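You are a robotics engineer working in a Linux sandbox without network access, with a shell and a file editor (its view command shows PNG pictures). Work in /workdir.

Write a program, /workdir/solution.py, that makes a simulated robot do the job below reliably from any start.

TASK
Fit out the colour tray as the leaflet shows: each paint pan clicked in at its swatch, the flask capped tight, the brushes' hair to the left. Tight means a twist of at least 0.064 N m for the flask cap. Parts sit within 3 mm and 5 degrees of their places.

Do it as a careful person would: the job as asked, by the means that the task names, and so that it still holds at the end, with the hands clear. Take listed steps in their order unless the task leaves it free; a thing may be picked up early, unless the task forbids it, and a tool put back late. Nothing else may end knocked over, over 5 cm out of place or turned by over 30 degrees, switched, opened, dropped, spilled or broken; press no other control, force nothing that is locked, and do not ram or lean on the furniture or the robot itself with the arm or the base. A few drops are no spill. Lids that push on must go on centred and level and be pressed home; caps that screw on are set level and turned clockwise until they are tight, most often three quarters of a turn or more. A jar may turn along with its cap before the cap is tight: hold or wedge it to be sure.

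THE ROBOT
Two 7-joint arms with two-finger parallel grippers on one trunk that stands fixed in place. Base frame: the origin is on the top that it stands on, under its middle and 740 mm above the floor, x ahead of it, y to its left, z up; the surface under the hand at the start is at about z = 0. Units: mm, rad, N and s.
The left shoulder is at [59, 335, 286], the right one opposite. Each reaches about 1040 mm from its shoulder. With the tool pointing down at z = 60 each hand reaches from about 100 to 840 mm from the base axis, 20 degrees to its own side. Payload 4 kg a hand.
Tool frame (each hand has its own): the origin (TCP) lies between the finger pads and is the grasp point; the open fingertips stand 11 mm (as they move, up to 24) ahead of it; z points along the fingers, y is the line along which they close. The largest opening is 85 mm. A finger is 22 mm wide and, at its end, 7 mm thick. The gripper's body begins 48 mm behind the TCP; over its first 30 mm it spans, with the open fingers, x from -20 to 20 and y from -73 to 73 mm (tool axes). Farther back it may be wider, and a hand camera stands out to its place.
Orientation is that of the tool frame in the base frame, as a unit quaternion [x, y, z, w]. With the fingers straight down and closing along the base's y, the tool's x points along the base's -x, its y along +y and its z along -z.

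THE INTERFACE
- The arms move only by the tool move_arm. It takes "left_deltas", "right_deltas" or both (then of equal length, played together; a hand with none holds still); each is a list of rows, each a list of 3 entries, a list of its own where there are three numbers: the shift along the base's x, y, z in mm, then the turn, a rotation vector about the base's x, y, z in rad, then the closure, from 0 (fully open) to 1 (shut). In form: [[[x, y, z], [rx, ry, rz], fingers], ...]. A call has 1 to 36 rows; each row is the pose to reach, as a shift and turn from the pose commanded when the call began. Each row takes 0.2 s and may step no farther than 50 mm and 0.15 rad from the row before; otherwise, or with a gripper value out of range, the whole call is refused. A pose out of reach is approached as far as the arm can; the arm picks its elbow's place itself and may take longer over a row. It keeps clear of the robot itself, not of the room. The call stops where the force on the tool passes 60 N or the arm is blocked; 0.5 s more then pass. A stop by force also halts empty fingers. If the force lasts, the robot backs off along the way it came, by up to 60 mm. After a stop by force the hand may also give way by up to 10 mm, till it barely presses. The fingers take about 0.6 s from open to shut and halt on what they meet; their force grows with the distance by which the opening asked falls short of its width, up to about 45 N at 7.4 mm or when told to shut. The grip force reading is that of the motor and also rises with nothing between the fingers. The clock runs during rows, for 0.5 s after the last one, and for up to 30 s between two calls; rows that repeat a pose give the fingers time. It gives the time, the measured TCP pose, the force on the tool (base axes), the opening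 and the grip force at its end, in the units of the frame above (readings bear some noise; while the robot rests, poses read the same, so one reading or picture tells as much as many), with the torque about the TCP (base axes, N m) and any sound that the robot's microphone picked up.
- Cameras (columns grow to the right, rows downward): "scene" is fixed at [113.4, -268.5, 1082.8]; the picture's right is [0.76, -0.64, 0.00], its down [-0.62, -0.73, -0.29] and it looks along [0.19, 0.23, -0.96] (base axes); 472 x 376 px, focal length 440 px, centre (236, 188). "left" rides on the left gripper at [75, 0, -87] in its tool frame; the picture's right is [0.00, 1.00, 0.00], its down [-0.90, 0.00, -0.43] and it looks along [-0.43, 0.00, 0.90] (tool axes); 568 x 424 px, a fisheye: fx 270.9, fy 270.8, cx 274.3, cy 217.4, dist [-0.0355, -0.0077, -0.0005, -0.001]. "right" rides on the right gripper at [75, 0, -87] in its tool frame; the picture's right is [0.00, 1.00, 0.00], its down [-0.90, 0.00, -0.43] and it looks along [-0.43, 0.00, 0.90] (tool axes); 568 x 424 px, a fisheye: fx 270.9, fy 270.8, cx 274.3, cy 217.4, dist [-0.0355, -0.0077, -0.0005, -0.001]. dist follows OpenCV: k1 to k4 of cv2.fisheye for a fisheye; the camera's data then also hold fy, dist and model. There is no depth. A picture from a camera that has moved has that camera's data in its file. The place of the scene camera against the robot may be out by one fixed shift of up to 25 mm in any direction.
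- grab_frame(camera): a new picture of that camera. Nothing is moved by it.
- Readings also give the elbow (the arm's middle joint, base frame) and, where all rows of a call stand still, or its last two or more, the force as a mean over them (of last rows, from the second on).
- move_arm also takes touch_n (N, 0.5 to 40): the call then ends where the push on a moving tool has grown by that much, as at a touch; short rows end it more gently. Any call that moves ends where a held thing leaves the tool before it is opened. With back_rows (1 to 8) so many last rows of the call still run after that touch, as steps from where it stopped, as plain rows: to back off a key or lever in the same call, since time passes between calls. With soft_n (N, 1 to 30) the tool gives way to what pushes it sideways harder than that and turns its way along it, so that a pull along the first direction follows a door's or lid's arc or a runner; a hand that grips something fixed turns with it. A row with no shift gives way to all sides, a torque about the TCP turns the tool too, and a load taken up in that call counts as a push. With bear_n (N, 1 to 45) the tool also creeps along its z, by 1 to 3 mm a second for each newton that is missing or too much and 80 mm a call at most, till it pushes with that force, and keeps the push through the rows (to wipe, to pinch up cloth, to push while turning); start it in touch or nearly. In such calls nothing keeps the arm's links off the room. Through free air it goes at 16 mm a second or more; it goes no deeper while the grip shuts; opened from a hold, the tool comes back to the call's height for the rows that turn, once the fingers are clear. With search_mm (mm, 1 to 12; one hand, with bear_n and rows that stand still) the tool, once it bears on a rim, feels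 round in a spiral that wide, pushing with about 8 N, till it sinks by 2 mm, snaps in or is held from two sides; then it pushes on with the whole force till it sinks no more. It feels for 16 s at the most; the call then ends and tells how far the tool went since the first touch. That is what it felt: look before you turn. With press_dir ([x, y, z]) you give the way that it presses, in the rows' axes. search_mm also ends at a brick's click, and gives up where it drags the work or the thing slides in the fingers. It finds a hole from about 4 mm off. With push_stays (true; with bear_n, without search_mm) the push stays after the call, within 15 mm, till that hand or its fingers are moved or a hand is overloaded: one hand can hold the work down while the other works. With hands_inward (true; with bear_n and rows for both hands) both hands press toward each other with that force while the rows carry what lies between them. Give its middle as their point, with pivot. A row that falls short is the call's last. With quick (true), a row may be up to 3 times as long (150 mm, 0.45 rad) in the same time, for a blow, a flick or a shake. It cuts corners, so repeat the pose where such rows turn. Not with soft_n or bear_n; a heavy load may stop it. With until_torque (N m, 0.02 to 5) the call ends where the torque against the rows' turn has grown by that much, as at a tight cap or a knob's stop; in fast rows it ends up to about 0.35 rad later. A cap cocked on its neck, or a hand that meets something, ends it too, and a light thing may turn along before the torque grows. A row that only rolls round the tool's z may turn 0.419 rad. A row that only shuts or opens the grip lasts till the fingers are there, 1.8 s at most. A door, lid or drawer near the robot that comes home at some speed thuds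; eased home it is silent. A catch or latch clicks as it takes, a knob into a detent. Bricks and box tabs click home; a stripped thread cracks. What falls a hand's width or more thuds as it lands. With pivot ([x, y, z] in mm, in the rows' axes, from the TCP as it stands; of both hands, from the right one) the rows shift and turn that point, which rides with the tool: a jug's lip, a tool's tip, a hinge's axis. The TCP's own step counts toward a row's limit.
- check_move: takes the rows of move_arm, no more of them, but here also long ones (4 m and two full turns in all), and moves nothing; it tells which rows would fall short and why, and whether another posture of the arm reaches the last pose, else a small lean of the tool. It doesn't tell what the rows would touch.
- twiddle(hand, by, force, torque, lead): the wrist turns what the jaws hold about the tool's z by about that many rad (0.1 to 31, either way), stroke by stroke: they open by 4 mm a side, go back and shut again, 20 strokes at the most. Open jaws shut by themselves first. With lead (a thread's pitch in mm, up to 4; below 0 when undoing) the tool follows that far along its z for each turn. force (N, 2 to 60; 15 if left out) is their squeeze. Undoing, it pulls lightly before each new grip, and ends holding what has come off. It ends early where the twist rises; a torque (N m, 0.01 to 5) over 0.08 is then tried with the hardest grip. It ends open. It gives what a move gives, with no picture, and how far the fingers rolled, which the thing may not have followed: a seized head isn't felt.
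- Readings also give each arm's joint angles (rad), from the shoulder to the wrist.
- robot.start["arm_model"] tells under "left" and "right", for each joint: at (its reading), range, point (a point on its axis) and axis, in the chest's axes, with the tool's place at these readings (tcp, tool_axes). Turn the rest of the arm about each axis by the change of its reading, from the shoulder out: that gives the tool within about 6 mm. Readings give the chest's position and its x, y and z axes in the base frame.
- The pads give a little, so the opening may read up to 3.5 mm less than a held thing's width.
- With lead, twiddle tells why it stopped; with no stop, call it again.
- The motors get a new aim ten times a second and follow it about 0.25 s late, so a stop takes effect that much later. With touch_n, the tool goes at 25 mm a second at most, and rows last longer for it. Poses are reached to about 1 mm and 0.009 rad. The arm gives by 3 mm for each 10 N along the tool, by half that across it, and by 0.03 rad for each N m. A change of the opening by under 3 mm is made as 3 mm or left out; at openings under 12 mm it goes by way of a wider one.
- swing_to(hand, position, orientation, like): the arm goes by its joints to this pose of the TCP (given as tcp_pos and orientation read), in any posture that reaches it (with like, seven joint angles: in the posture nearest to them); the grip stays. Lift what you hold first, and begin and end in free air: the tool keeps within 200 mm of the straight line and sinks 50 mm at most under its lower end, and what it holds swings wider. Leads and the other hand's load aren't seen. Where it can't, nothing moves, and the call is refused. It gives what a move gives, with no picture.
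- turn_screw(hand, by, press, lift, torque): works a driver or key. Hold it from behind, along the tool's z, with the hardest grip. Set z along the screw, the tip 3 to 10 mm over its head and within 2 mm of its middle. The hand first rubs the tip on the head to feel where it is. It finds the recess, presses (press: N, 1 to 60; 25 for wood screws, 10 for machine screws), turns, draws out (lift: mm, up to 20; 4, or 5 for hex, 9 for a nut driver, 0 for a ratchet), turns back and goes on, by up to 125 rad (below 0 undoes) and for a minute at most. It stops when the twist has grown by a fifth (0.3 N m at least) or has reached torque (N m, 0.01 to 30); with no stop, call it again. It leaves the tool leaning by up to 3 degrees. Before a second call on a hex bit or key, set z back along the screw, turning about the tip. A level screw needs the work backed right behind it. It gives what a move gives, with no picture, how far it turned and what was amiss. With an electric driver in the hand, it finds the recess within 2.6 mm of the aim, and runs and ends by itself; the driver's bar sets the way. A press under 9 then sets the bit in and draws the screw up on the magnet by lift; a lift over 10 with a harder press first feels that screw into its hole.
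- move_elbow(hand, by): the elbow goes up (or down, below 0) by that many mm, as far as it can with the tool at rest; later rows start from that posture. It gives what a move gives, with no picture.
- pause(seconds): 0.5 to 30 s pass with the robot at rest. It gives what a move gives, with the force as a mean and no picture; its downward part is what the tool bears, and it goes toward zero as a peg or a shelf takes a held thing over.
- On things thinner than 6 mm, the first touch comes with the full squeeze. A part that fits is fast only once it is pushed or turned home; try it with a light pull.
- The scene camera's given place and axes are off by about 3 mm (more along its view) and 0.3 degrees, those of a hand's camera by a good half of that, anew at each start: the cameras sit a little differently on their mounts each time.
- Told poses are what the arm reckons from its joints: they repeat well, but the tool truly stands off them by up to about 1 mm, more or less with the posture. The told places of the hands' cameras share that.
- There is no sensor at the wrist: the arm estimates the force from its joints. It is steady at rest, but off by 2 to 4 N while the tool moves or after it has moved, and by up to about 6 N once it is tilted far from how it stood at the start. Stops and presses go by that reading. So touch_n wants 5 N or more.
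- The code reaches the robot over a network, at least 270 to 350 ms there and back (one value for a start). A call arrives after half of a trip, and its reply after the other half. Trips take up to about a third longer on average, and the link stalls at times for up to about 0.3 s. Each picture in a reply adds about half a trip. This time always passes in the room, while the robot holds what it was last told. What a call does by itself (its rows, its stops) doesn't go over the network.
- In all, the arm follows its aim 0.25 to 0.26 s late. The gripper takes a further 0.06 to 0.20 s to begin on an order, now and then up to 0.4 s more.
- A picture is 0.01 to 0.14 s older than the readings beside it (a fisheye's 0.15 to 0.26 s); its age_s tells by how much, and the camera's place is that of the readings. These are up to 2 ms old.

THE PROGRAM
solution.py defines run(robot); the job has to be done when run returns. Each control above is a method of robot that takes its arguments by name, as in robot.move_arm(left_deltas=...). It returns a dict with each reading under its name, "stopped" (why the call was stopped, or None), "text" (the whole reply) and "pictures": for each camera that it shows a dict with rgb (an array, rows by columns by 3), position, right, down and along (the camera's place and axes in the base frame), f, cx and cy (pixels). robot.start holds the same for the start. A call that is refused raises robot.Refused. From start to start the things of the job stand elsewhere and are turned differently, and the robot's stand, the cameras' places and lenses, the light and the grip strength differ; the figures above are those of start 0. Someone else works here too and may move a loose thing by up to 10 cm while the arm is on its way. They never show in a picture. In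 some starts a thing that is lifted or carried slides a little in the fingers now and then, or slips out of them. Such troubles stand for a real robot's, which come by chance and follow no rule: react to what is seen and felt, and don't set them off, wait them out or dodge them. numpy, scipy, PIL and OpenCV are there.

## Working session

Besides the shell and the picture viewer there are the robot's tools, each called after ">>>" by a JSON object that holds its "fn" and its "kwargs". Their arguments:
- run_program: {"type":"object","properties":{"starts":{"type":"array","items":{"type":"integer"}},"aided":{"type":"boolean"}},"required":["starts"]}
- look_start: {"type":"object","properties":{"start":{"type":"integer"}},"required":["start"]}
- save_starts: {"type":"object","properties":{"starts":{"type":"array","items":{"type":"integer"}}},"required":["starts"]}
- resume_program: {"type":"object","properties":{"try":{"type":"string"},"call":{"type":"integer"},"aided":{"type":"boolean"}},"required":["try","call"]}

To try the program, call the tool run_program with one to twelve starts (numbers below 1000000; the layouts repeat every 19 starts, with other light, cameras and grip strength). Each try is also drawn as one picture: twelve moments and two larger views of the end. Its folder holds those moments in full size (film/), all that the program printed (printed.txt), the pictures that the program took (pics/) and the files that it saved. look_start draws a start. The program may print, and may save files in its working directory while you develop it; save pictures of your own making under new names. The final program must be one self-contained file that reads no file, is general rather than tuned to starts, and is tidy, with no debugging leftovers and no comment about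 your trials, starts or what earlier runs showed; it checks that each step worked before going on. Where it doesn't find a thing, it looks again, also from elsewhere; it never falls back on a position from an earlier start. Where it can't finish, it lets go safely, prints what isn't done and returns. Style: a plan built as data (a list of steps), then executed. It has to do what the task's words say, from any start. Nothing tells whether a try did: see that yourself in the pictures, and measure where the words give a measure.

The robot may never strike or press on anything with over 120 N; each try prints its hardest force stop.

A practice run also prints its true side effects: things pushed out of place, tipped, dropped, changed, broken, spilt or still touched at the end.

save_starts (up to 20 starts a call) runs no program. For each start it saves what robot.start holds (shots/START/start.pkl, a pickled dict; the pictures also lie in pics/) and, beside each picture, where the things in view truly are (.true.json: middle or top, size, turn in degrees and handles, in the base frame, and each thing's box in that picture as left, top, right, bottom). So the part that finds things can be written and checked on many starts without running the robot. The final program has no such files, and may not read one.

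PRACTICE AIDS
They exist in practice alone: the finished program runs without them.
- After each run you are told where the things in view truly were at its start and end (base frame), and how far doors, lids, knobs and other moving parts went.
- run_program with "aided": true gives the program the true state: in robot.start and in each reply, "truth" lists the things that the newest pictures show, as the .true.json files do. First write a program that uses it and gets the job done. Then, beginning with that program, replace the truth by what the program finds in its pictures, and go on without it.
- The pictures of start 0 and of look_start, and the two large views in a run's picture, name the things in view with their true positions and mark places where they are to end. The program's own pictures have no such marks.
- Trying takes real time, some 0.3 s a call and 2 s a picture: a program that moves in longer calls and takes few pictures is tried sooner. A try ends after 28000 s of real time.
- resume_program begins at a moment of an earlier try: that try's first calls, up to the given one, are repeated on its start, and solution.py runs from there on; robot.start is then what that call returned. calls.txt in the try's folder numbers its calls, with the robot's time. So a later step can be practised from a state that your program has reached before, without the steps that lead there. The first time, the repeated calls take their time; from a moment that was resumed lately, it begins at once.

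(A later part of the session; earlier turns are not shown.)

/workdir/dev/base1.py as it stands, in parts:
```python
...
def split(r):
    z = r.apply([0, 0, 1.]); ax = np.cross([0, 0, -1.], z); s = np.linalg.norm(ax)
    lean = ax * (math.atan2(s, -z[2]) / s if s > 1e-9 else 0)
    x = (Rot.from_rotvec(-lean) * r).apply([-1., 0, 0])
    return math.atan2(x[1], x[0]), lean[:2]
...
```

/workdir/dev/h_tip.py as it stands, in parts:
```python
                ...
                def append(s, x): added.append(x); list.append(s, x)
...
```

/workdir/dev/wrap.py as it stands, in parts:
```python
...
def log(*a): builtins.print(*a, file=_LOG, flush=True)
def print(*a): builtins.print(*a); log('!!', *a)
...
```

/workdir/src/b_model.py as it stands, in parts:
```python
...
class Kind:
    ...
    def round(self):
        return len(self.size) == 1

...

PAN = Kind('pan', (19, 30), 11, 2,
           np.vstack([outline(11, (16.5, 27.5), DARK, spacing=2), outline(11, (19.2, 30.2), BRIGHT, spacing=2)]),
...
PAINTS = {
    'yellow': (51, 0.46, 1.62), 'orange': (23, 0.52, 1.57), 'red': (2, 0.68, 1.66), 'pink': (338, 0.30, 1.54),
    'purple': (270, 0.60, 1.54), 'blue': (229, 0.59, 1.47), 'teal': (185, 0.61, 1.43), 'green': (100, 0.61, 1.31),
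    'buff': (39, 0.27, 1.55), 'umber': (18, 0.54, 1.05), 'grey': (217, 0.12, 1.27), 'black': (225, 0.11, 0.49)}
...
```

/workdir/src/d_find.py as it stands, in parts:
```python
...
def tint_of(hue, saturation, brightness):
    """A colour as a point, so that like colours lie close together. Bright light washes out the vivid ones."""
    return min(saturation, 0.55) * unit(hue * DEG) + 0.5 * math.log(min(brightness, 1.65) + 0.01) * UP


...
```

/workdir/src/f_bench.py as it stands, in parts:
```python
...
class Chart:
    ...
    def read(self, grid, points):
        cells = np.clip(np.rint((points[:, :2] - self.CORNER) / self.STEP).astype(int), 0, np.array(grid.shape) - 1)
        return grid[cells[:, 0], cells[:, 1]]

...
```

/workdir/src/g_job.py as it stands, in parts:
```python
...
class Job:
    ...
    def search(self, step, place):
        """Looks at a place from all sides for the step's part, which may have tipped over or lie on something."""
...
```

```bash
cd /workdir; cat dev/wrap.py; cat dev/sub.py; cat dev/lib.py; cat dev/sum.py; python dev/sum.py 031
```

```text
# ======== development logging
import builtins, time as _time, pickle as _pickle
_LOG = open('log.txt', 'w'); np.set_printoptions(precision=1, suppress=True, linewidth=250)
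def log(*a): builtins.print(*a, file=_LOG, flush=True)
def print(*a): builtins.print(*a); log('!!', *a)
_S = {'step': None, 'n': 0, 'rec': [], 'cap': 1800}
class _Robot:
    def __init__(s, r): s.r = r; s.start = r.start; s.Refused = r.Refused
    def __getattr__(s, name):
        def call(**kw):
            r = getattr(s.r, name)(**kw); _S['n'] += 1
            if r.get('time_s', 0) > _S['cap']: raise SystemError('time cap')
            side = next((k.split('_')[0] for k in kw if k.endswith('_deltas')), kw.get('hand', kw.get('camera')))
            if name == 'grab_frame':
                st = _S['step']; key = st.name.split()[0] if st and st.colour else st.kind.name if st else 'tray'
                tr = [(t['name'][:8], t['centre'], t['yaw'], t['tilt']) for t in r.get('truth', []) if key in t['name'] or 'tray' in t['name']]
                log(f"#{_S['n']} pic {side}", tr or ''); _S['pic'] = r['pictures'][side]; _S['truth'] = r.get('truth'); return r
            if name == 'check_move':
                if 'fall short' in r['text']: log(f"#{_S['n']} check", r['text'][:200])
                return r
            rows = kw.get(side + '_deltas', [])
            extra = [l[:160] for l in r['text'].split('\n') if not l.startswith(('left_', 'right_', 'chest', 'time_s', 'stopped')) and 'joints allow' not in l]
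            yl = np.degrees(yaw_and_lean(Rot.from_quat(r[side + '_orientation'])))
            log(f"#{_S['n']} {r['time_s']:.1f} {side[0]} {'' if name == 'move_arm' else name}{len(rows)}", {k: v for k, v in kw.items() if not k.endswith('_deltas')} or '', np.array(r[side + '_tcp_pos']), yl, 'w', r[side + '_gripper_width'], 'F', np.array(r[side + '_force']), 'Mz', r[side + '_moment'][2], (r['stopped'] or '')[:150].replace('the force on the tool changed by as much as was asked', 'touch').split('; the commanded')[0], extra or '', 'q', np.degrees(r[side + '_joint angles']).astype(int))
            return r
        return call
def _wrap(cls, name, before=None, after=None):
    f = getattr(cls, name)
    def g(self, *a, **k):
        m = before(self, *a) if before else None
        r = f(self, *a, **k)
        if after: after(self, r, m, *a)
        return r
    setattr(cls, name, g)
def _p(p): return '%s %.1f' % (p.place, p.yaw / DEG)
def _start(self, step): _S['step'] = step; log('==', step.name, 'cpu %.0f' % _time.process_time())
_wrap(Job, 'carry_out', _start)
_wrap(Job, 'choose', after=lambda s, r, m, step, thing, *a: log('   take', _p(thing.pose), thing.kind.size, 'q%.2f%s' % (thing.quality, 'R' * thing.rough), thing.support, s.arm.side, 'w', r[0].width, 'lean %.0f' % (r[0].lean / DEG), 'direct' if r[1] else 'staged'))
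_wrap(Bench, 'take_in', after=lambda s, r, m, v: log('   things', '; '.join('%s %d,%d q%d/%d%s' % (k.name[:7], *t.pose.place[:2], 100 * t.quality, t.support, '?' if t.doubtful else '') for k, t in s.things().items()), 'MISSING', [k.name for k in s.plan if not k.done and k not in s.things()]))
def _seat(f):
    def g(arm, goal):
        r = f(arm, goal); log('   seat', r, 'above %.1f' % (_S['above'])); return r
    return g
lay_in, click_in, screw_on = map(_seat, (lay_in, click_in, screw_on))
_twist = twist_held
def twist_held(arm):
    r = _twist(arm); log('   twist %.3f' % r); return r
_wrap(Job, 'survey', after=lambda s, r, m: log('   mounts', [a.mount for a in s.arms], _p(s.bench.tray)))
def _ch(s, view, step):
    _S['rec'].append(dict(n=_S['n'], pic=_S['pic'], truth=_S['truth'], step=step.name, kind=step.kind.name, mount=s.arm.mount, width=s.arm.width, hw=s.hold.width, tool=(s.arm.pose.place, s.arm.pose.turn.as_quat()), held=(s.held.place, s.held.turn.as_quat()), tray=(s.bench.tray.place, s.bench.tray.yaw)))
    return s.held
_wrap(Job, 'check_held', _ch, lambda s, r, m, view, step: log('   held', m.place, '->', s.held.place, 'part at', _p(s.arm.pose * s.held), 'tray', _p(s.bench.tray)))
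_wrap(Bench, 'likeliest_fallen', after=lambda s, r, m, step, views, place: log('   fallen', len(views), 'views at', place, r and (_p(r.pose), r.kind.size, r.kind.height, '%.2f' % r.score, 'tilt %.0f' % math.degrees(math.acos(min(1, r.pose.turn.apply(UP)[2]))))))
def _rec(self, step, place): log('!! %s: %s' % (step.name, step.fault)); builtins.print(step.name + ':', step.fault)
_wrap(Job, 'recover', _rec)
def _route(s, r, m, goal, height, vias=()):
    if len(vias): log('   vias', [np.round(v * [1, 1 / DEG, 1, 1 / DEG, 1 / DEG]) for v in vias])
_wrap(Arm, 'route', after=_route)
_refit = refit_tray
def refit_tray(view, pose, filled):
    f = _refit(view, pose, filled); _S['fit'] = f; return f
_wrap(Bench, 'follow_tray', after=lambda s, r, m, v: log('   tray', r, _S['fit'] and 'share %.2f seen %.2f dz %.1f' % (_S['fit'].share, _S['fit'].seen, _S['fit'].pose.place[2])))
_sight = sight
def sight(view, kind, pose, reach=(3, 3, 6), score=0.9, proof=0.6):
    r = _sight(view, kind, pose, reach, score, proof)
    if reach[0] == 7: log('   sight', r and (_p(r.pose), 'share %.2f' % r.share, np.round(r.tint * 100)))
    return r
_run = run
def run(robot):
    try: _run(_Robot(robot))
    except SystemError: print('time cap')
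    finally: _pickle.dump(_S['rec'], open('held.pkl', 'wb')); log('cpu %.0f' % _time.process_time())
_above = above
def above(arm, goal):
    _S['above'] = _above(arm, goal); return _S['above']
def sub(p,*pairs):
    s=open(p).read()
    for a,b in zip(pairs[::2],pairs[1::2]):
        assert s.count(a)==1,(p,a,s.count(a)); s=s.replace(a,b)
    open(p,'w').write(s)
def between(p,a,b,new):
    s=open(p).read(); i=s.index(a); j=s.index(b,i) if b else len(s); open(p,'w').write(s[:i]+new+s[j:])
import sys,time,os; sys.path.insert(0,'/workdir')
from tools import *
for f in sorted(glob.glob('/workdir/src/[a-z]_*.py')): exec(compile(open(f).read(),f,'exec'))
np.set_printoptions(precision=2,suppress=True,linewidth=200)
def survey(n):
    d=sorted(glob.glob(f'/workdir/runs/00[678]_start{n}'))[-1]
    ps=[p for p in sorted(glob.glob(d+'/pics/*.png'),key=lambda p:int(os.path.basename(p).split('_')[0])) if 'scene' not in p]
    vs=[View(loadpic(p),85,np.zeros(6)) for p in ps]
    for v,p in zip(vs,ps): v.path=p
    return vs
def truth(n): return json.load(open(f'/workdir/shots/{n}/pics/000_scene.true.json'))['things']
def calibrated(n):
    vs=survey(n); pl,yaw=pickle.load(open('/workdir/v/trays.pkl','rb'))[n]; out={}
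    for side in ('left','right'):
        mine=[v for v in vs if side in v.path]; fs=[(v,refit_tray(v,Pose.flat(pl[0],pl[1],0,yaw),())) for v in mine]; fs=[(v,f) for v,f in fs if f and f.share>.85]
        m,tray=calibrate(*zip(*fs)); out[side]=(m,tray,0)
        for v in mine: v.set_mount(m)
    return vs,out
KINDS=[PAN,ERASER,TILE,CUP,FLASK,CAP]
KN={k.name:k for k in KINDS+[BRUSH]}
def sightings(n):
    rows,pl,yaw=pickle.load(open(f'/workdir/v/s{n}.pkl','rb'))
    return [Sighting(KN[k],Pose.flat(*p,y),t,q,d) for k,p,y,t,q,d in rows],Pose.flat(*pl,yaw)

def views_of(n):
    vs=survey(n); m=pickle.load(open('/workdir/v/mounts.pkl','rb'))[n]
    for v in vs: v.set_mount(m['left' if 'left' in v.path else 'right'])
    pl,yaw=pickle.load(open('/workdir/v/trays.pkl','rb'))[n]
    return vs,Pose.flat(pl[0],pl[1],0,yaw)

import re
def run_pics(run):
    """every picture of a full run: dict(n, side, view, step, tag, thing pose, truth)"""
    d='/workdir/runs/'+run; L=open(d+'/log.txt').read().split('\n'); ps=[p for p in sorted(glob.glob(d+'/pics/*.png'),key=lambda p:int(os.path.basename(p).split('_')[0])) if not os.path.basename(p).startswith('000')]
    m=[l for l in L if l.startswith('   mounts')][0]; ms=[np.array(eval(x)) for x in re.findall(r'array\((\[[^]]*\])\)',m)]
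    out=[]; step=None; w={'r':85,'l':85}; take=None; tray=None
    for i,l in enumerate(L):
        if l.startswith('== '): step=l[3:].split(' cpu')[0]
        if l.startswith('   take'): t=re.findall(r'-?[\d.]+',l); take=Pose.flat(*map(float,t[:3]),float(t[3])*DEG)
        g=re.match(r'#\d+ [\d.]+ ([lr]) .* w ([\d.]+) F',l)
        if g: w[g[1]]=float(g[2])
        g=re.match(r'#(\d+) pic (\w+) ?(.*)',l)
        if g:
            side=g[2]; v=View(loadpic(ps[len(out)]),w[side[0]],ms[side=='left']); v.path=ps[len(out)]
            tag='pick' if L[i+1].startswith('   sight') else 'held' if L[i+2].startswith('   held') else 'look'
            out.append(dict(run=run,n=int(g[1]),side=side,view=v,step=step,tag=tag,take=take,truth=[dict(zip(('name','centre','yaw','tilt'),t)) for t in (eval(g[3]) if g[3] else []) if 'colour' not in t[0]],next=L[i+1:i+3]))
    return out
def kind_of(step): return next(s.kind for s in make_plan(list(PAINTS)) if s.name==step)
def crop(view,pose,kind,half=70,z=3,draw=True):
    c=view.pixels(pose.at([0,0,kind.height])); im=view.picture['rgb'][:,:,::-1]
    M=np.array([[z,0,z*(half-c[0])],[0,z,z*(half-c[1])]],float); o=cv2.warpAffine(np.ascontiguousarray(im),M,(2*half*z,2*half*z),flags=cv2.INTER_CUBIC)
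    if draw:
        for p in view.pixels(pose.at(kind.edges[:,:3])): cv2.circle(o,tuple(np.rint((p-c+half)*z).astype(int)),1,(255,0,255),-1)
    return o
import sys,re,glob
for pat in sys.argv[1:]:
  for d in sorted(glob.glob('/workdir/runs/'+pat+'*')):
    L=open(d+'/log.txt').read().split('\n'); out=[]; t=0; cur=None; things=0
    for l in L:
        g=re.match(r'#(\d+) ([\d.]+) ([lr]) ',l)
        if g: t=float(g[2]); n=g[1]
        if l.startswith('== '):
            if cur: out.append('%s %ds%s'%(cur[0],t-cur[1],cur[2]))
            cur=[l[3:].split(' cpu')[0].replace(' pan',''),t,'']
            if not out: out.append('survey %ds'%t)
        if l.startswith('   things'):
            things+=1
            if things==1: out0=[x for x in l[10:].split(' MISSING')[0].split('; ') if '?' in x]+[l.split('MISSING')[1].strip()]
            elif cur: cur[2]+=' look'
        if cur is None:
            if l.startswith('!!'): out.append(l)
            continue
        if l.startswith('   take'): w=l.split(); cur[2]+=' '+w[-6][0]+('' if w[-1]=='direct' else '>'+w[-2])
        if 'search_mm' in l: cur[2]+=' S'
        elif 'bear_n' in l: cur[2]+=' P'
        if l.startswith('   seat'): w=l.split(); cur[2]+=' %s%s'%('' if w[1]=='True' else 'FAIL#%s:'%n,w[3])
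        if l.startswith('   fallen'): cur[2]+=' F'+('-' if l.endswith('None') else '')
        if ' swing_to' in l: cur[2]+=' UNTW'
        if 'leant' in l: cur[2]+=' LEANT#'+n
        if l.startswith('   twist'): cur[2]+=' T'+l.split()[1]
        if l.startswith('   held'):
            m=re.findall(r'\[[^]]*\]',l)
            if m[0]!=m[1]: cur[2]+=' slid#%s%s'%(n,m[1])
        if l.startswith('!!'): cur[2]+=' !#%s %s!'%(n,l.split(': ',1)[-1][:70])
        if 'heard' in l and 'snap' not in l: cur[2]+=' #%s %s'%(n,re.search(r'heard[^\']*',l)[0])
        if g and re.search(r'stopped in',l) and 'touch' not in l.split('stopped in')[1] and 'search_mm' not in l: cur[2]+=' STOP#%s %s'%(n,l.split('hand): ')[-1][:40])
    out.append('%s %ds%s'%(cur[0],t-cur[1],cur[2]))
    print(d.split('/')[-1],out0,' | '.join(out),'|',L[-2])
031_start2021 ['grey pa 242,232 q54/1?', "['front cup']"] survey 57s | yellow 33s l S 4.7 | orange 43s l>-23 l S 4.7 | red 24s l S 5.0 | pink 24s l S 4.8 | purple 29s l S 5.1 | blue 23s r 1.0 | teal 20s r S 3.9 | green 28s l S 4.6 | buff 26s l S 4.7 | umber 23s l S 4.8 | grey 35s look look look r 0.8 | black 52s r !#194 it is not where it was seen! look F r 1.1 | eraser 18s r 0.2 | mixing tile 33s r slid#245[ 2.1  0.2 28.2] S -0.7 | back cup 18s r -0.3 | front cup 143s look look look look look look look look look look look look look look look look look look look look look look look look look look | flask 18s l 0.4 | flask cap 87s l>-23 l T0.280 3.6 | red brush 18s l -0.6 | blue brush 22s l slid#407[ 5.6 -0.  23.8] S -0.7 | front cup 136s look look look look look look look look look look look look look look look look look look look look look look look look look look !#505 front cup (it was not found)! | cpu 79
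031_start2022 ['[]'] survey 53s | yellow 26s l -0.1 | orange 35s l>-36 l -0.0 | red 17s l S 4.2 | pink 23s r 0.7 | purple 25s l S 4.2 | blue 21s l S 4.5 | teal 35s l>-16 l S 4.1 | green 19s l S 4.1 | buff 23s r 1.2 | umber 28s l S 4.0 | grey 36s l>-8 l S 5.0 | black 19s l 0.5 | eraser 32s l S -0.2 | mixing tile 121s r FAIL#228:10.1 FAIL#233:9.8 S S FAIL#240:5.0 !#243 it could not be seated! r S 0.2 | back cup 16s r 0.1 | front cup 34s r>-16 r 0.1 | flask 24s l -0.2 | flask cap 87s l>-16 l T0.240 2.9 | red brush 17s l -0.4 | blue brush 22s l -1.0 | cpu 47
031_start2025 ['[]'] survey 51s | yellow 150s l STOP#46 the held thing left the tool  q [ 54  26 !#46 it slipped out of the fingers! look F l>0 look F l>-32 !#92 from near, this is another one! look F l | orange 23s r 1.4 | red 17s r 1.2 | pink 15s r 0.9 | purple 24s l S 4.4 | blue 467s l STOP#182 the held thing left the tool  q [ 63  29 !#182 it slipped out of the fingers! look F l>-38 !#204 from near, this is another one! look F l>-32 !#231 from near, this is another one! look F- look F- look F- look F- look F- look F look F- look F- look look look look look look look look look look look look look look look look look look look look look look look look look look | teal 17s r 2.1 | green 105s l STOP#484 the held thing left the tool  q [ 62  31 !#484 it slipped out of the fingers! look F l>0 look F l 1.7 | buff 267s l>-32 STOP#548 the held thing left the tool  q [ 29  45 !#548 it slipped out of the fingers! look F l>-38 look F- l>-32 !#606 from near, this is another one! look F l>-38 l>36 look F- l S | umber 19s l 1.5 | grey 25s r S 3.8 | black 21s r S 5.1 | eraser 34s l S 0.4 | mixing tile 39s r slid#760[ 2.2  0.6 28.2] S -0.3 | back cup 16s r -0.0 | front cup 17s r -0.3 | flask 24s l 0.0 | flask cap 92s r slid#807[-2.6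  0.2 26.4] S T0.150 0.2 | red brush 19s r -0.8 | blue brush 18s r -0.9 | blue 28s r 1.0 !#850 yellow pan (it lies in its well, but no click was heard)! #850 heard) !#850 buff pan (it lies in its well, but no click was heard)! #850 heard) | cpu 263
031_start2027 ['black p 493,127 q70/3?', '[]'] survey 52s | yellow 27s l 1.2 | orange 33s l>-36 l 1.5 | red 16s l 1.3 | pink 27s r S 3.7 | purple 26s l 1.1 | blue 23s r 0.6 | teal 26s l 1.2 | green 17s l 1.3 | buff 16s l 1.8 | umber 17s l 0.8 | grey 36s l>-36 l 1.3 | black 23s look l S 3.9 | eraser 38s r>-8 r -0.1 | mixing tile 444s r STOP#233 the held thing left the tool  q [ 42  27 !#233 it slipped out of the fingers! look F !#249 no hand can take it! look F !#266 no hand can take it! look F !#283 no hand can take it! look F !#300 no hand can take it! look F !#317 no hand can take it! look F !#334 no hand can take it! look F !#351 no hand can take it! look F !#368 no hand can take it! look F !#385 no hand can take it! look F !#402 no hand can take it! look F !#419 no hand can take it! look F | back cup 39s r -0.1 | front cup 16s r 0.2 | flask 43s r>-8 r 0.1 | flask cap 70s l T0.150 3.2 | red brush 16s l -0.6 | blue brush 16s l -0.9 | mixing tile 444s !#516 no hand can take it! look F !#532 no hand can take it! look F !#549 no hand can take it! look F l>0 !#570 the fingers met something on the way down! look F !#587 no hand can take it! look F !#604 no hand can take it! look F !#621 no hand can take it! look F !#638 no hand can take it! look F !#655 no hand can take it! look F !#672 no hand can take it! look F !#689 no hand can take it! look F !#706 no hand can take it! look F !#727 mixing tile (no hand can take it)! | cpu 580
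031_start2028 ['[]'] survey 53s | yellow 254s l STOP#47 the held thing left the tool  q [ 35  35 !#47 it slipped out of the fingers! look F l>36 !#74 from near, this is another one! look F- look F- look F- look F- look F- look F- l S | orange 56s l>-30 l S 4.5 | red 16s l 1.1 | pink 16s l 1.0 | purple 18s l 1.1 | blue 16s l -0.3 | teal 15s l -0.1 | green 442s l STOP#282 the held thing left the tool  q [ 38  33 !#282 it slipped out of the fingers! look F l>0 look F l>36 !#332 from near, this is another one! look F- look F- look F- look F- look F- look F- look F- look F- look look look look look look look look look look look look look look look look look look look look look look look look look look | buff 286s r>-32 look F l>-32 !#590 from near, this is another one! look F l>-38 l>-32 look F l>-32 l>-32 look F- l S | umber 60s l !#733 it is not where it was seen! look F l 0.3 | grey 29s r 1.4 | black 61s r STOP#787 the held thing left the tool  q [  72    !#788 the fingers did not close on it! look F r S 1.6 | eraser 15s r -0.1 | mixing tile 36s r S -0.7 | back cup 15s r -0.2 | front cup 16s r 0.1 | flask 23s l -0.1 | flask cap 74s l T0.360 3.5 | red brush 17s l -1.3 | blue brush 16s l -0.4 | green 30s l S 4.1 !#919 yellow pan (it lies in its well, but no click was heard)! #919 heard) !#919 buff pan (it lies in its well, but no click was heard)! #919 heard) | cpu 282
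031_start2030 ['[]'] survey 52s | yellow 27s l 1.4 | orange 38s l>-23 l 1.1 | red 16s l 1.9 | pink 29s r S 4.5 | purple 57s l !#101 it is not where it was seen! look F l 1.2 | blue 24s r 1.4 | teal 22s l 1.0 | green 17s l 1.4 | buff 15s l 0.9 | umber 17s l 0.1 | grey 33s l>-30 l -0.2 | black 17s l 1.0 | eraser 26s l S 0.5 | mixing tile 34s r S -0.8 | back cup 19s r -0.2 | front cup 18s r -0.5 | flask 17s r 0.0 | flask cap 83s r>-23 r T0.230 3.3 | red brush 16s r -0.7 | blue brush 22s r -0.7 | cpu 47
031_start2031 ['front c 515,-448 q51/1?', '[]'] survey 54s | yellow 28s l 1.2 | orange 25s r S 4.6 | red 35s r S 0.8 | pink 19s r S 4.5 | purple 30s l S 4.9 | blue 24s l S 4.6 | teal 30s r 1.3 | green 17s r 1.1 | buff 25s r S 1.6 | umber 29s l 1.3 | grey 33s r S 4.7 | black 18s r S 4.0 | eraser 26s r S 0.3 | mixing tile 27s r S -0.2 | back cup 16s r -0.3 | front cup 34s look look r -0.2 | flask 24s l 0.3 | flask cap 74s l T0.410 3.3 | red brush 17s l -0.6 | blue brush 22s l -0.8 | cpu 36
031_start2032 ['[]'] survey 52s | yellow 26s l 1.1 | orange 24s r 1.3 | red 16s r 1.2 | pink 19s r 1.2 | purple 23s l 1.2 | blue 17s l 1.3 | teal 33s l>-16 l 1.2 | green 15s l 0.2 | buff 17s l 1.4 | umber 17s l 0.1 | grey 19s l 1.3 | black 54s l !#172 from near, this is another one! look F l 1.2 | eraser 28s r 0.3 | mixing tile 19s r 0.1 | back cup 24s l -0.1 | front cup 18s l -0.1 | flask 42s r>-23 r 0.1 | flask cap 83s r>-16 r T0.220 2.9 | red brush 16s r -0.8 | blue brush 22s r -0.5 | cpu 46
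```

```bash
cd /workdir; cat > dev/t47.py <<'E'
exec(open('dev/lib.py').read())
rows={}
for d in sorted(glob.glob('runs/0[23][0-9]_*')):
    if not os.path.exists(d+'/log.txt') or int(d[5:8])<28: continue
    L=open(d+'/log.txt').read().split('\n'); step=None; last=None; bad=False
    for l in L:
        if l.startswith('== '): step=l[3:].split(' cpu')[0]; bad=False
        if l.startswith('!!'): bad=True
        if l.startswith('   take'): last=l
        if l.startswith('   sight') and 'array' in l and 'pan' in step and '(19, 30)' in last and not bad:
            t=eval(re.search(r'array\((\[.*\])\)',l)[1]); rows.setdefault(step,[]).append((t,d[5:]))
for k,v in rows.items():
    a=np.array([t for t,_ in v]); p=tint_of(*PAINTS[k.split()[0]])*100
    print(k,len(a),'pal',np.round(p),'med',np.median(a,0),'min',a.min(0),'max',a.max(0))
pal=np.array([tint_of(*c) for c in PAINTS.values()])*100
for k,v in rows.items():
    i=list(PAINTS).index(k.split()[0])
    for t,d in v:
        dist=np.linalg.norm(pal-t,axis=1); o=np.delete(dist,i).min()
        if o-dist[i]<8: print(k,d,t,'own %.0f other %.0f'%(dist[i],o),list(PAINTS)[np.argsort(dist)[0]],list(PAINTS)[np.argsort(dist)[1]])
E
timeout 100 python dev/t47.py; awk '/== black/,/== eraser/' runs/031_start2032/log.txt | grep -v "check\|vias" | cut -c1-260 | head -30
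```

```text
yellow pan 22 pal [29. 36. 24.] med [34. 43. 25.] min [32. 42. 24.] max [36. 45. 25.]
orange pan 37 pal [48. 20. 23.] med [49. 24. 25.] min [47. 21. 20.] max [51. 28. 25.]
red pan 22 pal [55.  2. 25.] med [55.  2. 25.] min [55. -0. 23.] max [55.  3. 25.]
pink pan 22 pal [ 28. -11.  22.] med [ 38.  -17.5  25. ] min [ 36. -19.  22.] max [ 43. -14.  25.]
purple pan 22 pal [ -0. -55.  22.] med [  1. -55.  21.] min [ -1. -55.   3.] max [  4. -55.  25.]
blue pan 26 pal [-36. -42.  20.] med [-39.  -38.   22.5] min [-41. -42.  11.] max [ 2.  3. 25.]
teal pan 26 pal [-55.  -5.  18.] med [-55.   -5.   22.5] min [-55.  -7.   8.] max [-55.  -4.  25.]
green pan 23 pal [-10.  54.  14.] med [-8. 54.  7.] min [-12.  54.   0.] max [-6. 55. 25.]
buff pan 21 pal [21. 17. 22.] med [29. 21. 25.] min [ 3.  2. 19.] max [32. 23. 25.]
umber pan 20 pal [51. 17.  3.] med [52. 19. -5.] min [ 51.  16. -15.] max [53. 21.  8.]
grey pan 31 pal [-10.  -7.  12.] med [-11.  -8.   6.] min [-15. -12.  -9.] max [-7. -7. 14.]
black pan 20 pal [ -8.  -8. -35.] med [-24.  -17.5 -49. ] min [-42. -26. -69.] max [ -8. -10. -40.]
pink pan 030_start2018 [43.0, -18.0, 25.0] own 17 other 23 pink red
blue pan 029_start2015 [2.0, 3.0, 23.0] own 59 other 19 grey buff
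buff pan 028_start2016 [28.0, 22.0, 25.0] own 9 other 14 buff yellow
buff pan 028_start2016 [30.0, 21.0, 25.0] own 10 other 15 buff yellow
buff pan 029_start2015 [29.0, 20.0, 25.0] own 9 other 16 buff yellow
buff pan 029_start2019 [29.0, 20.0, 25.0] own 9 other 16 buff yellow
buff pan 029_start2023 [28.0, 20.0, 25.0] own 8 other 16 buff yellow
buff pan 029_start2024 [30.0, 22.0, 22.0] own 10 other 14 buff yellow
buff pan 029_start2027 [30.0, 23.0, 22.0] own 11 other 13 buff yellow
buff pan 029_start2029 [30.0, 21.0, 25.0] own 10 other 15 buff yellow
buff pan 030_start2014 [30.0, 22.0, 25.0] own 11 other 14 buff yellow
buff pan 030_start2015 [29.0, 21.0, 24.0] own 9 other 15 buff yellow
buff pan 030_start2018 [32.0, 23.0, 25.0] own 13 other 13 buff yellow
buff pan 030_start2027 [31.0, 23.0, 19.0] own 12 other 14 buff yellow
buff pan 031_start2021 [29.0, 21.0, 25.0] own 9 other 15 buff yellow
buff pan 031_start2022 [29.0, 22.0, 25.0] own 10 other 14 buff yellow
buff pan 031_start2027 [30.0, 23.0, 21.0] own 11 other 13 buff yellow
buff pan 031_start2028 [3.0, 2.0, 25.0] own 24 other 20 grey buff
buff pan 031_start2031 [28.0, 21.0, 25.0] own 9 other 15 buff yellow
buff pan 031_start2032 [28.0, 21.0, 25.0] own 9 other 15 buff yellow
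grey pan 029_start2023 [-14.0, -10.0, -9.0] own 22 other 26 grey black
== black pan cpu 24
   take [364.4 125.8   0. ] 57.0 (19, 30) q0.91 7 left w 30 lean 0 direct
#172 289.9 l 24  [364.4 125.1  52.3] [-123.1   -0.1] w 44.0 F [-1.   0.3  1.2] Mz -0.01   q [ 41  32  10 121 -12  27 -77]
#173 pic left 
   sight ('[365.  126.9   0. ] 59.6', 'share 0.94', array([-26., -23., -69.]))
!! black pan: from near, this is another one
#174 291.7 l 2  [365.  125.4 110.5] [-123.1   -0.1] w 44.0 F [-0.8 -1.2 -2. ] Mz -0.15   q [ 44  24  13 118  -9  37 -80]
#176 293.6 l 3  [326.2  67.7 167.1] [-123.     4.1] w 85.3 F [-1.2 -0.4  0.3] Mz -0.04   q [  60   19   16  111   -2   50 -100]
#177 pic left 
#179 295.9 l 2  [361.4  88.6 184. ] [-123.    -7.2] w 85.3 F [ 0.7 -0.7 -0.6] Mz -0.01   q [ 43  18  14 109 -14  53 -77]
#180 297.1 l 2  [369.4 104.6 190.7] [-122.8  -12.6] w 85.3 F [ 0.1 -0.1  0.4] Mz -0.15   q [ 36  18  13 108 -20  56 -68]
#181 pic left 
#183 299.6 l 4  [267.8 119.7 173.2] [-123.     0.1] w 85.3 F [0.1 0.4 0.9] Mz -0.03   q [ 56   9  12 124  -2  46 -98]
#184 pic left 
#186 302.1 l 3  [263.7 102.7 163. ] [-145.5    9.4] w 85.3 F [0.  0.4 1.8] Mz -0.04   q [ 64  11   8 124  11  44 -98]
#187 303.7 l 4  [265.1  60.1 154.2] [-168.1   18.4] w 85.3 F [-1.3  0.9 -0.2] Mz -0.14   q [  73   15    5  125   26   39 -101]
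#188 pic left 
#190 306.5 l 5  [361.8  23.6 162. ] [-130.6    9.8] w 85.3 F [-1.5 -0.3 -0.4] Mz -0.08   q [  61   27   12  101    4   53 -101]
#191 307.7 l 2  [385.9  16.3 163.6] [-123.2    7.3] w 85.3 F [-1.   0.1  0.3] Mz -0.06   q [  57   29   13   96    0   56 -103]
#192 pic left 
   tray True share 0.97 seen 0.43 dz 0.5
   things black p 365,126 q109/7; eraser 306,-324 q107/6; mixing  535,-387 q100/2; back cu 179,-214 q108/5; front c 144,-128 q108/5; flask 188,-342 q90/3; flask c 216,-429 q105/2; red bru 518,-79 q105/9; blue br 481,-80 q105/8 MISSING []
   fallen 5 views at [364.4 125.8   0. ] ('[363.6 128.4   0.1] 63.5', (19, 30), 11, '0.72', 'tilt 0')
   take [365.  126.9   0. ] 59.6 (19, 30) q1.10 7 left w 30 lean 0 direct
#194 320.8 l 25  [364.8 126.6  52.1] [59.7  0. ] w 43.5 F [0.1 1.6 1.2] Mz 0.07   q [ 11  36 -30 120  34  32  53]
#195 323.0 l move_elbow0 {'hand': 'left', 'by': 150} [365.  126.5  52.6] [59.7  0.1] w 43.5 F [ 0.5 -0.7 -0.2] Mz -0.03  ['left hand out of reach, approached as far as the arm can: row 1'] q [ 29  32  -5 120   6  26  80]
#196 324.1 l 1  [365.  126.6  52.5] [59.7 -0.1] w 43.5 F [ 0.4 -0.4 -0.1] Mz -0.03   q [ 29  32  -5 120   6  26  79]
#197 pic left 
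   sight ('[364.  126.4   0. ] 59.6', 'share 1.00', array([-25., -20., -65.]))
#198 326.4 l 2 {'touch_n': 12} [364.1 127.5  29.9] [59.3  0.1] w 43.5 F [ 0.3 -0.7  2.3] Mz 0.14   q [ 29  35  -5 121   7  22  79]
```

```bash
cd /workdir; cat dev/t19.py; cat dev/t43.py; cat dev/t46.py; cat dev/pics.py; ls runs | tr '\n' ' '
```

```text
exec(open('dev/lib.py').read())
cv2.setNumThreads(1)
class Fake:
    def __init__(s):
        s.start={}
        for side,y,q in (('left',278,0),('right',-278,0)):
            s.start.update({side+'_tcp_pos':[355,y,240],side+'_orientation':tool_turn(math.pi,0).as_quat(),side+'_joint angles':[0]*7,side+'_gripper_width':85,side+'_elbow':[200,330*np.sign(y),680]})
    def put(s,**kw):
        side=[k for k in kw if k.endswith('_deltas')][0].split('_')[0]; d,r,g=kw[side+'_deltas'][-1]; st=s.start
        st[side+'_tcp_pos']=np.array(st[side+'_tcp_pos'])+d; st[side+'_orientation']=(Rot.from_rotvec(r)*Rot.from_quat(st[side+'_orientation'])).as_quat()
        st[side+'_gripper_width']=85*(1-g)
        A=Arm(s,side); st[side+'_joint angles']=[0]*6+[A.outward*(math.pi-A.polar(A.pose)[3])]; st['stopped']=None; st['text']=''; s.rows+=len(kw[side+'_deltas'])+4
        return st
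    rows=0
    move_arm=put
    def check_move(s,**kw): return {'text':''}
    def move_elbow(s,**kw): return s.start
_f=Arm.follow
def follow(A,route,opening=None):
    r=max(B.risk(A,p,hand_balls(p,opening or A.opening)) for p in route)
    if r>2.5:
        p=max(route,key=lambda p:B.risk(A,p,hand_balls(p,opening or A.opening))); b=np.vstack([hand_balls(p,opening or A.opening),A.other_balls(p)])
        g=[k.gaps(b).min() for k in ROBOT+parked(-A.outward)]
        out.append('RISK%.1f@%s rob%d:%d tall%d clut%d skew%d'%(r,p.place.astype(int),np.argmin(g),min(g),*[x.min() for x in B.chart.gaps(b)],A.skew(p)/DEG))
    _f(A,route,opening)
Arm.follow=follow
_r=Arm.route
def route(A,g,h,vias=()):
    if len(vias): out.append('via')
    return _r(A,g,h,vias)
Arm.route=route
for n in map(int,sys.argv[1:]):
    vs,tray=views_of(n); F=Fake(); J=Job(F); B=J.bench; B.tray=tray; B.plan=make_plan(B.read_swatches(vs)); t0=time.process_time(); B.take_in(vs); B.draw_chart(vs); J.arm=J.arms[1]
    out=[]; t1=time.process_time()
    for step in B.plan:
        for k in range(4):
            th=B.things().get(step)
            if th is None: out.append(step.name+' MISSING'); break
            try: hold,direct,rt=J.choose(step,th,[],DETOUR*(k+1))
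            except Mishap as m: out.append(f'{step.name} {m}'); break
            A=J.arm; tool=th.pose*hold.tool; aw=B.awkwardness(A,tool,hold.opening,B.blocks(but=th)); A.follow(rt,hold.opening); A.move([tool],hold.width); B.forget(th); J.hold=hold; J.held=hold.tool.inverse(); J.taken=th
            tag='%s%s(%d,%d)%s'%(step.name[:6],'?' if th.doubtful else '',*th.pose.place[:2],A.side[0])+(' %d°'%(-hold.lean/DEG) if hold.lean else '')+(' aw%.1f'%aw if aw>1.5 else '')
            if direct:
                c=J.ranked(J.ways_home(A,step,B.blocks()),A,step,hold,A.pose)[0][0]; J.carry_over_well(step); step.done=True; J.hold=None
                if aw>1.5 or c>6 or th.doubtful or k or (A.side=='right')==(step.kind is PAN): out.append(tag+(' home%.1f'%c if c>6 else ''))
                break
            J.set_down(step); out.append(tag+'->(%d,%d)'%tuple(B.sightings[-1].pose.place[:2]))
    print(n,'%.0fs+%.0fs rows %d'%(t1-t0,time.process_time()-t1,F.rows),' | '.join(out),flush=True)
exec(open('dev/lib.py').read())
def bench_of(run):
    P=[p for p in run_pics(run) if p['step'] is None]; vs=[p['view'] for p in P]
    m=[l for l in open(f'runs/{run}/log.txt') if l.startswith('   mounts')][0]; t=re.findall(r'-?[\d.]+',m.split(')]')[-1])
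    B=Bench(); B.tray=Pose.flat(float(t[0]),float(t[1]),0,float(t[3])*DEG); B.plan=make_plan(list(PAINTS)); B.take_in(vs); B.draw_chart(vs); return B,vs
def chart_pic(B,vs,name=''):
    C=B.chart
    x,y=np.meshgrid(np.arange(-400,900,5.),np.arange(-900,900,5.),indexing='ij'); P=np.dstack([x,y,0*x]); rgb=0; W=1e-9
    for v in vs: px=v.pixels(P); d=np.linalg.norm(P-v.place,axis=2); w=v.shows(px)*(300/d)**4; rgb=rgb+w[...,None]*v.sample(px)/v.grey; W=W+w
    a=np.clip(rgb/W[...,None]*130,0,255).astype(np.uint8)[...,::-1].copy()
    for m,c in ((C.to_clutter>0,(0,255,0)),(C.to_tall>0,(0,0,255))): cv2.drawContours(a,cv2.findContours(m.astype(np.uint8),cv2.RETR_LIST,cv2.CHAIN_APPROX_NONE)[0],-1,c,1)
    o=a[::-1,::-1][20:-30,20:-10].copy(); cv2.putText(o,name,(5,15),0,.5,(0,255,255),1); return o
if __name__=='__main__':
    B,vs=bench_of('021_start29'); cv2.imwrite('v/b.png',cv2.resize(chart_pic(B,vs),None,fx=3,fy=3))
    class F: start={'right_tcp_pos':[532.4,-455.4,28.4],'right_orientation':tool_turn(-47.1*DEG,0).as_quat(),'right_joint angles':[0]*6+[156*DEG],'right_gripper_width':47.9}
    A=Arm(F,'right'); A.opening=40; goal=Pose(np.array([340,100,48.5]),tool_turn(30*DEG,0))
    a,b=A.ends(goal,75); print(a,b)
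    for p in A.route(goal,75):
        h=hand_balls(p,48); print(p.place.astype(int),'%.1f'%B.risk(A,p,h),[int(g.min()) for g in B.chart.gaps(np.vstack([h,A.forearm_balls(p)]))])
exec(open('dev/lib.py').read())
for run in ('031_start2021','026_start1033'):
  P=run_pics(run); pose=Pose.flat(548,-466,0,0); k=0
  for p in P:
    v=p['view']
    if v.covers(pose.at(CUP.edges[:,:3])) and k<7:
        k+=1; f=fit_edges(v,CUP.edges,pose,np.array([4,4.]),SLIDE[:2])
        around=v.colours(f.pose.at(CUP.halo)); table=np.median(around,0)
        print(p['n'],int(np.linalg.norm(v.place-pose.place)),'%.2f'%f.share,appearance(v,CUP,f.pose)[1],table,v.grey,hsv(table/v.grey),'even %.2f'%np.mean(np.linalg.norm(around - table, axis=1) < 0.25 * np.linalg.norm(table)))
# dev/pics.py RUN n n n ...: montage of the pictures taken at these logged call numbers
import sys,glob,re,os,cv2,numpy as np
d='/workdir/runs/'+sys.argv[1]; ps=[p for p in sorted(glob.glob(d+'/pics/*.png'),key=lambda p:int(os.path.basename(p).split('_')[0])) if not os.path.basename(p).startswith('000')]
ns=[int(m[1]) for m in re.finditer(r'^#(\d+) pic',open(d+'/log.txt').read(),re.M)]
ims=[]
for a in sys.argv[2:]:
    k=int(np.argmin(np.abs(np.array(ns)-int(a)))); im=cv2.imread(ps[k]); cv2.putText(im,str(ns[k]),(5,20),0,.7,(0,255,255),2); ims.append(im)
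c=3 if len(ims)>4 or len(ims)==3 else min(2,len(ims))
while len(ims)%c: ims.append(ims[0]*0)
cv2.imwrite('/workdir/v/a.png',np.vstack([np.hstack(ims[k:k+c]) for k in range(0,len(ims),c)]))
002_start18 003_start18 004_start4 005_start12 005_start2 006_start12 006_start2 007_start0 007_start1 007_start3 007_start4 007_start5 007_start6 007_start7 007_start8 007_start9 008_start10 008_start11 008_start13 008_start14 008_start15 008_start16 008_start17 008_start18 009_start4 010_start0 011_start0 012_start1 012_start4 013_start1 013_start4 014_start4 015_start0 015_start4 016_start12 016_start5 017_start24 017_start31 018_start4 018_start7 019_start23 019_start26 020_start4 020_start9 021_start22 021_start29 025_start29 026_start1033 026_start1057 027_start1057 028_start2016 028_start2026 029_start2015 029_start2019 029_start2023 029_start2024 029_start2027 029_start2029 030_start2014 030_start2015 030_start2017 030_start2018 030_start2020 030_start2027 031_start2021 031_start2022 031_start2025 031_start2027 031_start2028 031_start2030 031_start2031 031_start2032 
```

```bash
cd /workdir; awk '/== mixing/,/== back/' runs/031_start2027/log.txt | grep -v "check\|vias" | cut -c1-230 | head -48; echo; awk '/== mixing/,/== back/' runs/031_start2022/log.txt | grep -v "check\|vias" | cut -c1-260 | head -48
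```

```text
== mixing tile cpu 31
   take [ 407.1 -207.8    0. ] -1.0 (100, 48) q1.03 5 right w 48 lean 0 direct
#228 387.8 r 18  [ 407.  -207.5   52.8] [-180.9   -0.2] w 61.2 F [-0.1  0.4  0.2] Mz 0.17   q [ 33  33  20 121 -23  29   3]
#229 pic right 
   sight ('[ 407.2 -208.8    0. ] -1.2', 'share 0.95', array([-9., -3., 25.]))
#230 390.1 r 2 {'touch_n': 12} [ 406.9 -208.7   28.2] [-180.9   -0.3] w 60.9 F [-2.1  0.8  1.1] Mz 0.09   q [ 32  36  18 121 -25  25   4]
#231 392.0 r 1  [ 407.1 -208.7   28.6] [-181.4   -0.3] w 47.9 F [-0.6  1.2  1.4] Mz 0.22   q [ 32  36  18 121 -25  25   4]
#233 394.6 r 17  [ 348.3 -140.3   74.1] [-137.1    0.1] w 40.5 F [-0.6  1.4  1.3] Mz -0.04 stopped in row 8 (right hand): the held thing left the tool  q [ 42  27  12 124 -11  29  21]
!! mixing tile: it slipped out of the fingers
#234 395.6 r 1  [ 348.1 -139.7  110.3] [-137.1    0.3] w 40.5 F [ 0.8 -0.5  0.1] Mz 0.01   q [ 44  22  14 122  -9  35  19]
#236 397.6 r 4  [ 323.9 -217.9  167.1] [-137.     4.1] w 85.2 F [0.2 1.3 1.2] Mz -0.05   q [ 36   6  17 130  -5  39  27]
#237 pic right 
#239 400.1 r 4  [ 363.4 -176.8  193.4] [-137.1  -13.3] w 85.2 F [-0.4 -1.1 -1.2] Mz 0.04   q [ 41  21  15 104  -1  67  17]
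#240 pic right 
#242 402.6 r 4  [ 268.8 -160.3  166.4] [-137.1    4.5] w 85.2 F [-0.6 -0.9 -0.5] Mz 0.15   q [ 48   4  11 133  -2  38   7]
#243 pic right 
#245 405.3 r 3  [ 324.8 -211.2  161.2] [-114.4   10.7] w 85.2 F [ 0.4 -0.6  0.7] Mz 0.08   q [ 20   6   5 133 -15  34  63]
#246 407.3 r 4  [ 316.2 -273.8  154.8] [-92.2  16.8] w 85.2 F [-0.1  0.6  0.3] Mz 0.14   q [-14   9  -7 133 -23  41 113]
#247 pic right 
#249 409.8 r 4  [ 429.3 -276.2  155.9] [-92.1  15.6] w 85.2 F [1.8 0.4 0.4] Mz 0.23   q [ -9  21  -6 114 -18  46 104]
#250 pic right 
   tray True share 0.91 seen 0.61 dz 0.0
   things mixing  366,-160 q87/5; back cu 379,-357 q110/7; front c 387,-290 q108/7; flask 92,-42 q91/7; flask c 222,-217 q121/11; red bru 499,21 q85/3; blue br 468,13 q81/3 MISSING []
   fallen 5 views at [ 374.7 -170.5   29.9] ('[ 364.  -158.3    6.3] 26.2', (100, 48), 15, '0.73', 'tilt 12')
!! mixing tile: no hand can take it
#251 434.2 r 1  [ 429.3 -276.2  155.9] [-92.1  15.7] w 85.2 F [2.  0.5 0.5] Mz 0.24   q [ -9  20  -6 115 -18  46 104]
#253 436.1 r 3  [ 364.2 -228.3  168.4] [-92.4   4.1] w 85.2 F [-1.6  0.8 -0.2] Mz 0.12   q [ 14  12   0 122  -5  44  76]
#254 pic right 
#256 438.3 r 3  [ 419.5 -190.7  184.6] [-92.5  -8.7] w 85.2 F [-1.4 -0.6  0.4] Mz 0.16   q [ 29  21   3 104   7  58  57]
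#257 pic right 
#259 440.8 r 4  [ 306.1 -189.9  184.4] [-92.4  -8.2] w 85.2 F [-0.1  1.3 -1.2] Mz 0.03   q [ 35  10   0 121   7  53  46]
#260 pic right 
#262 443.0 r 2  [ 328.  -231.4  170.4] [-92.1   4.6] w 85.2 F [-0.9  0.   1.3] Mz 0.04   q [ 10   7  -4 127  -5  43  76]
#263 444.6 r 3  [ 307.4 -263.1  154.6] [-92.3  16.6] w 85.2 F [0.7 0.9 1.6] Mz 0.12   q [-16   8 -11 134 -23  40 110]
#264 pic right 
#266 447.1 r 4  [ 421.5 -264.8  155.8] [-92.5  15.9] w 85.2 F [1.5 0.6 0.6] Mz 0.14   q [-11  20 -10 116 -17  44 102]
#267 pic right 
   tray True share 0.94 seen 0.42 dz 0.3
   things mixing  367,-160 q84/5; back cu 387,-290 q110/10; front c 379,-357 q112/11; flask 92,-42 q92/8; flask c 222,-217 q123/16; red bru 499,21 q85/3; blue br 468,13 q81/3 MISSING []
   fallen 5 views at [ 366.5 -160.     0. ] ('[ 362.6 -156.4   10.4] 26.2', (100, 48), 15, '0.74', 'tilt 25')
!! mixing tile: no hand can take it
#268 473.3 r 1  [ 421.1 -264.9  156. ] [-92.5  15.9] w 85.2 F [1.5 0.5 0.6] Mz 0.12   q [-11  20 -10 116 -17  44 102]
#270 475.2 r 3  [ 364.6 -230.   167.9] [-92.5   3.6] w 85.2 F [0.8 1.  0.7] Mz 0.09   q [ 17  11   3 122  -5  44  77]
#271 pic right 
#273 477.6 r 3  [ 420.1 -190.9  185.7] [-92.6  -8.6] w 85.2 F [ 0.2 -0.1  0.6] Mz 0.0   q [ 32  21   6 104   5  58  58]
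#274 pic right 
#276 480.1 r 4  [ 307.  -189.8  183.9] [-92.7  -7.5] w 85.2 F [ 1.4 -0.5 -0.4] Mz -0.03   q [ 38   9   3 121   6  52  47]
#277 pic right 

== mixing tile cpu 29
#219 404.2 l 16  [459.8 330.2 480.2] [-37.1   0.1] w 43.7 F [ 1.8  0.8 -1.7] Mz 0.15   q [  44   25   85   60  -28  114 -115]
   take [ 380.7 -396.5    0. ] 164.0 (100, 48) q0.85 2 right w 48 lean 0 direct
#221 409.4 r 20  [ 380.4 -395.8   53.1] [-196.   -0.] w 60.7 F [ 0.2  0.5 -0.5] Mz -0.08   q [  0  29  15 128 -19  23  15]
#222 pic right 
   sight ('[ 381.3 -396.6    0. ] 164.1', 'share 0.94', array([ 1., -1., 25.]))
#223 411.9 r 2 {'touch_n': 12} [ 381.4 -397.    27.8] [-196.   -0.] w 60.7 F [0.1 0.  0.6] Mz 0.01   q [ -3  33  12 129 -21  19  17]
#224 413.9 r 1  [ 381.3 -397.1   28. ] [-196.     0.1] w 48.1 F [ 1.  -0.6  0.6] Mz 0.01   q [ -3  33  12 129 -21  19  17]
#226 418.7 r 18  [279.4 -72.3  67.1] [-89.7  -0.1] w 48.1 F [ 0.9  1.  -0.5] Mz -0.01   q [ 43  28  -7 125   7  26  32]
#227 pic right 
   tray True share 0.73 seen 0.51 dz 0.2
   held [-0.2  0.  28. ] -> [-0.2  0.  28. ] part at [279.4 -72.5  39.1] -89.7 tray [336.4  20.9   0. ] -90.2
#228 422.5 r 2 {'touch_n': 7} [276.2 -72.3  52.1] [-90.2  -0.1] w 48.1 F [-0.8  1.7 -1. ] Mz -0.06 stopped in row 2 (right hand): touch  q [ 45  30  -6 126   8  23  30]
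   seat False above 10.1
#229 423.5 r 1  [276. -73.  67.] [-90.3   0. ] w 48.1 F [ 0.6  0.  -1.5] Mz -0.09   q [ 44  28  -6 125   8  26  31]
#231 425.9 r 6  [275.9 -72.9  67.3] [-90.3  -0.2] w 48.1 F [ 0.   0.4 -0.5] Mz -0.07   q [ 44  28  -7 125   8  26  31]
#232 pic right 
   tray True share 0.72 seen 0.51 dz 0.1
   held [-0.2  0.  28. ] -> [-0.2  0.  28. ] part at [275.9 -73.2  39.3] -90.3 tray [336.6  21.1   0. ] -90.2
#233 429.0 r 2 {'touch_n': 7} [276.  -72.2  51.8] [-89.8   0.5] w 48.1 F [-1.2  2.2 -0.5] Mz -0.08 stopped in row 2 (right hand): touch  q [ 43  30  -7 126   8  23  32]
   seat False above 9.8
#234 430.1 r 1  [276.6 -72.2  67.5] [-89.8   0.3] w 48.1 F [ 0.2  0.7 -1.6] Mz -0.08   q [ 43  28  -8 125   7  26  32]
#236 432.5 r 6  [276.1 -72.7  66.6] [-90.5  -0.2] w 48.1 F [-0.2  0.4  0.1] Mz -0.1   q [ 43  28  -7 125   8  27  31]
#237 pic right 
   tray True share 0.74 seen 0.51 dz 0.0
   held [-0.2  0.  28. ] -> [-0.2  0.  28. ] part at [276.  -73.   38.6] -90.5 tray [336.3  20.9   0. ] -90.2
#238 436.0 r 2 {'touch_n': 7} [275.5 -71.8  47.8] [-90.   -0.1] w 48.1 F [ 0.2 -0.3 -1.2] Mz 0.03 stopped in row 2 (right hand): touch  q [ 45  31  -6 126   9  22  30]
#239 453.4 r 3 {'bear_n': 10, 'search_mm': 3.5} [278.4 -72.7  47.3] [-88.2  -1.1] w 48.1 F [-6.7  4.6  7.2] Mz -0.54  ['the right tool went since the first touch: [2.7, -0.8, -0.2]'] q [ 45  31  -6 125  11  23  30]
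#240 470.0 r 3 {'bear_n': 10, 'search_mm': 3.5} [289.5 -75.2  47. ] [-82.6   0.5] w 48.1 F [-4.9  5.5  6.2] Mz -0.26  ['the right tool went since the first touch: [11.0, -2.4, -0.4]'] q [ 40  31 -10 125  14  22  35]
   seat False above 5.0
#241 471.1 r 1  [291.8 -78.8  59.2] [-82.7   0.5] w 48.1 F [-0.3  0.6 -0.6] Mz -0.06   q [ 39  29 -10 125  14  24  35]
#243 473.5 r 6  [275.8 -72.6  66.7] [-90.4  -0.2] w 48.1 F [-0.2 -0.4 -1.2] Mz -0.18   q [ 42  28 -10 125  10  27  28]
#244 pic right 
   tray True share 0.76 seen 0.53 dz -0.1
   held [-0.2  0.  28. ] -> [-0.2  0.  28. ] part at [275.8 -72.9  38.7] -90.4 tray [338.7  23.7   0. ] -82.8
!! mixing tile: it could not be seated
#245 476.2 r 1  [276.2 -72.1  82.2] [-90.4  -0.2] w 48.1 F [ 1.2  0.6 -0.2] Mz -0.2   q [ 41  26 -11 124   9  30  29]
#247 480.7 r 12  [138.7  99.9  47.7] [-59.7   0.1] w 48.1 F [ 1.1  0.9 -0.4] Mz 0.01   q [ 68  39 -16 107  18  35  24]
#248 482.6 r 1 {'touch_n': 6} [139.5 100.3  33. ] [-59.7   0.3] w 48.1 F [ 0.1 -1.   0.3] Mz 0.07 stopped in row 1 (right hand): touch  q [ 68  41 -15 107  19  33  23]
#249 484.0 r 1 {'touch_n': 12} [139.3 101.3  32.6] [-59.7   0.3] w 48.1 F [ 1.6 -0.2  0.9] Mz 0.05 stopped in row 1 (right hand): touch  q [ 68  41 -15 107  19  32  22]
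#250 485.8 r 2  [139.5 100.4  67.7] [-59.7   0.2] w 59.2 F [ 0.  -0.3  1.2] Mz 0.14   q [ 66  37 -18 106  17  38  24]
   take [140. 100.   0.] -60.0 (100, 48) q1.03 2 right w 48 lean 0 direct
#252 492.0 r 24  [139.9  99.4 110.2] [-240.3   -0.2] w 62.5 F [ 1.6 -0.4  0.7] Mz -0.17   q [  99   32   28  105  -21   46 -119]
#253 493.6 r 4  [140.2 100.   53.2] [-239.7    0.1] w 62.5 F [0.  0.  0.4] Mz 0.15   q [  96   39   24  107  -25   39 -115]
#254 pic right 
   sight ('[140.8  98.5   0. ] -59.9', 'share 0.99', array([ 0.,  1., 25.]))
#255 496.1 r 2 {'touch_n': 12} [140.8  98.5  27.9] [-240.3    0.2] w 62.5 F [-0.2  0.4  0.1] Mz 0.14   q [  95   41   23  108  -27   34 -114]
#256 498.0 r 1  [140.7  98.7  28.2] [-240.1    0.2] w 48.1 F [-0.4  0.5  0.4] Mz 0.15   q [  95   41   23  108  -27   34 -114]
```

```bash
cd /workdir; python dev/pics.py 031_start2022 222 227 232 244; cp v/a.png v/b.png; python dev/pics.py 031_start2027 237 240 247 250
```

```text
(no output)
```

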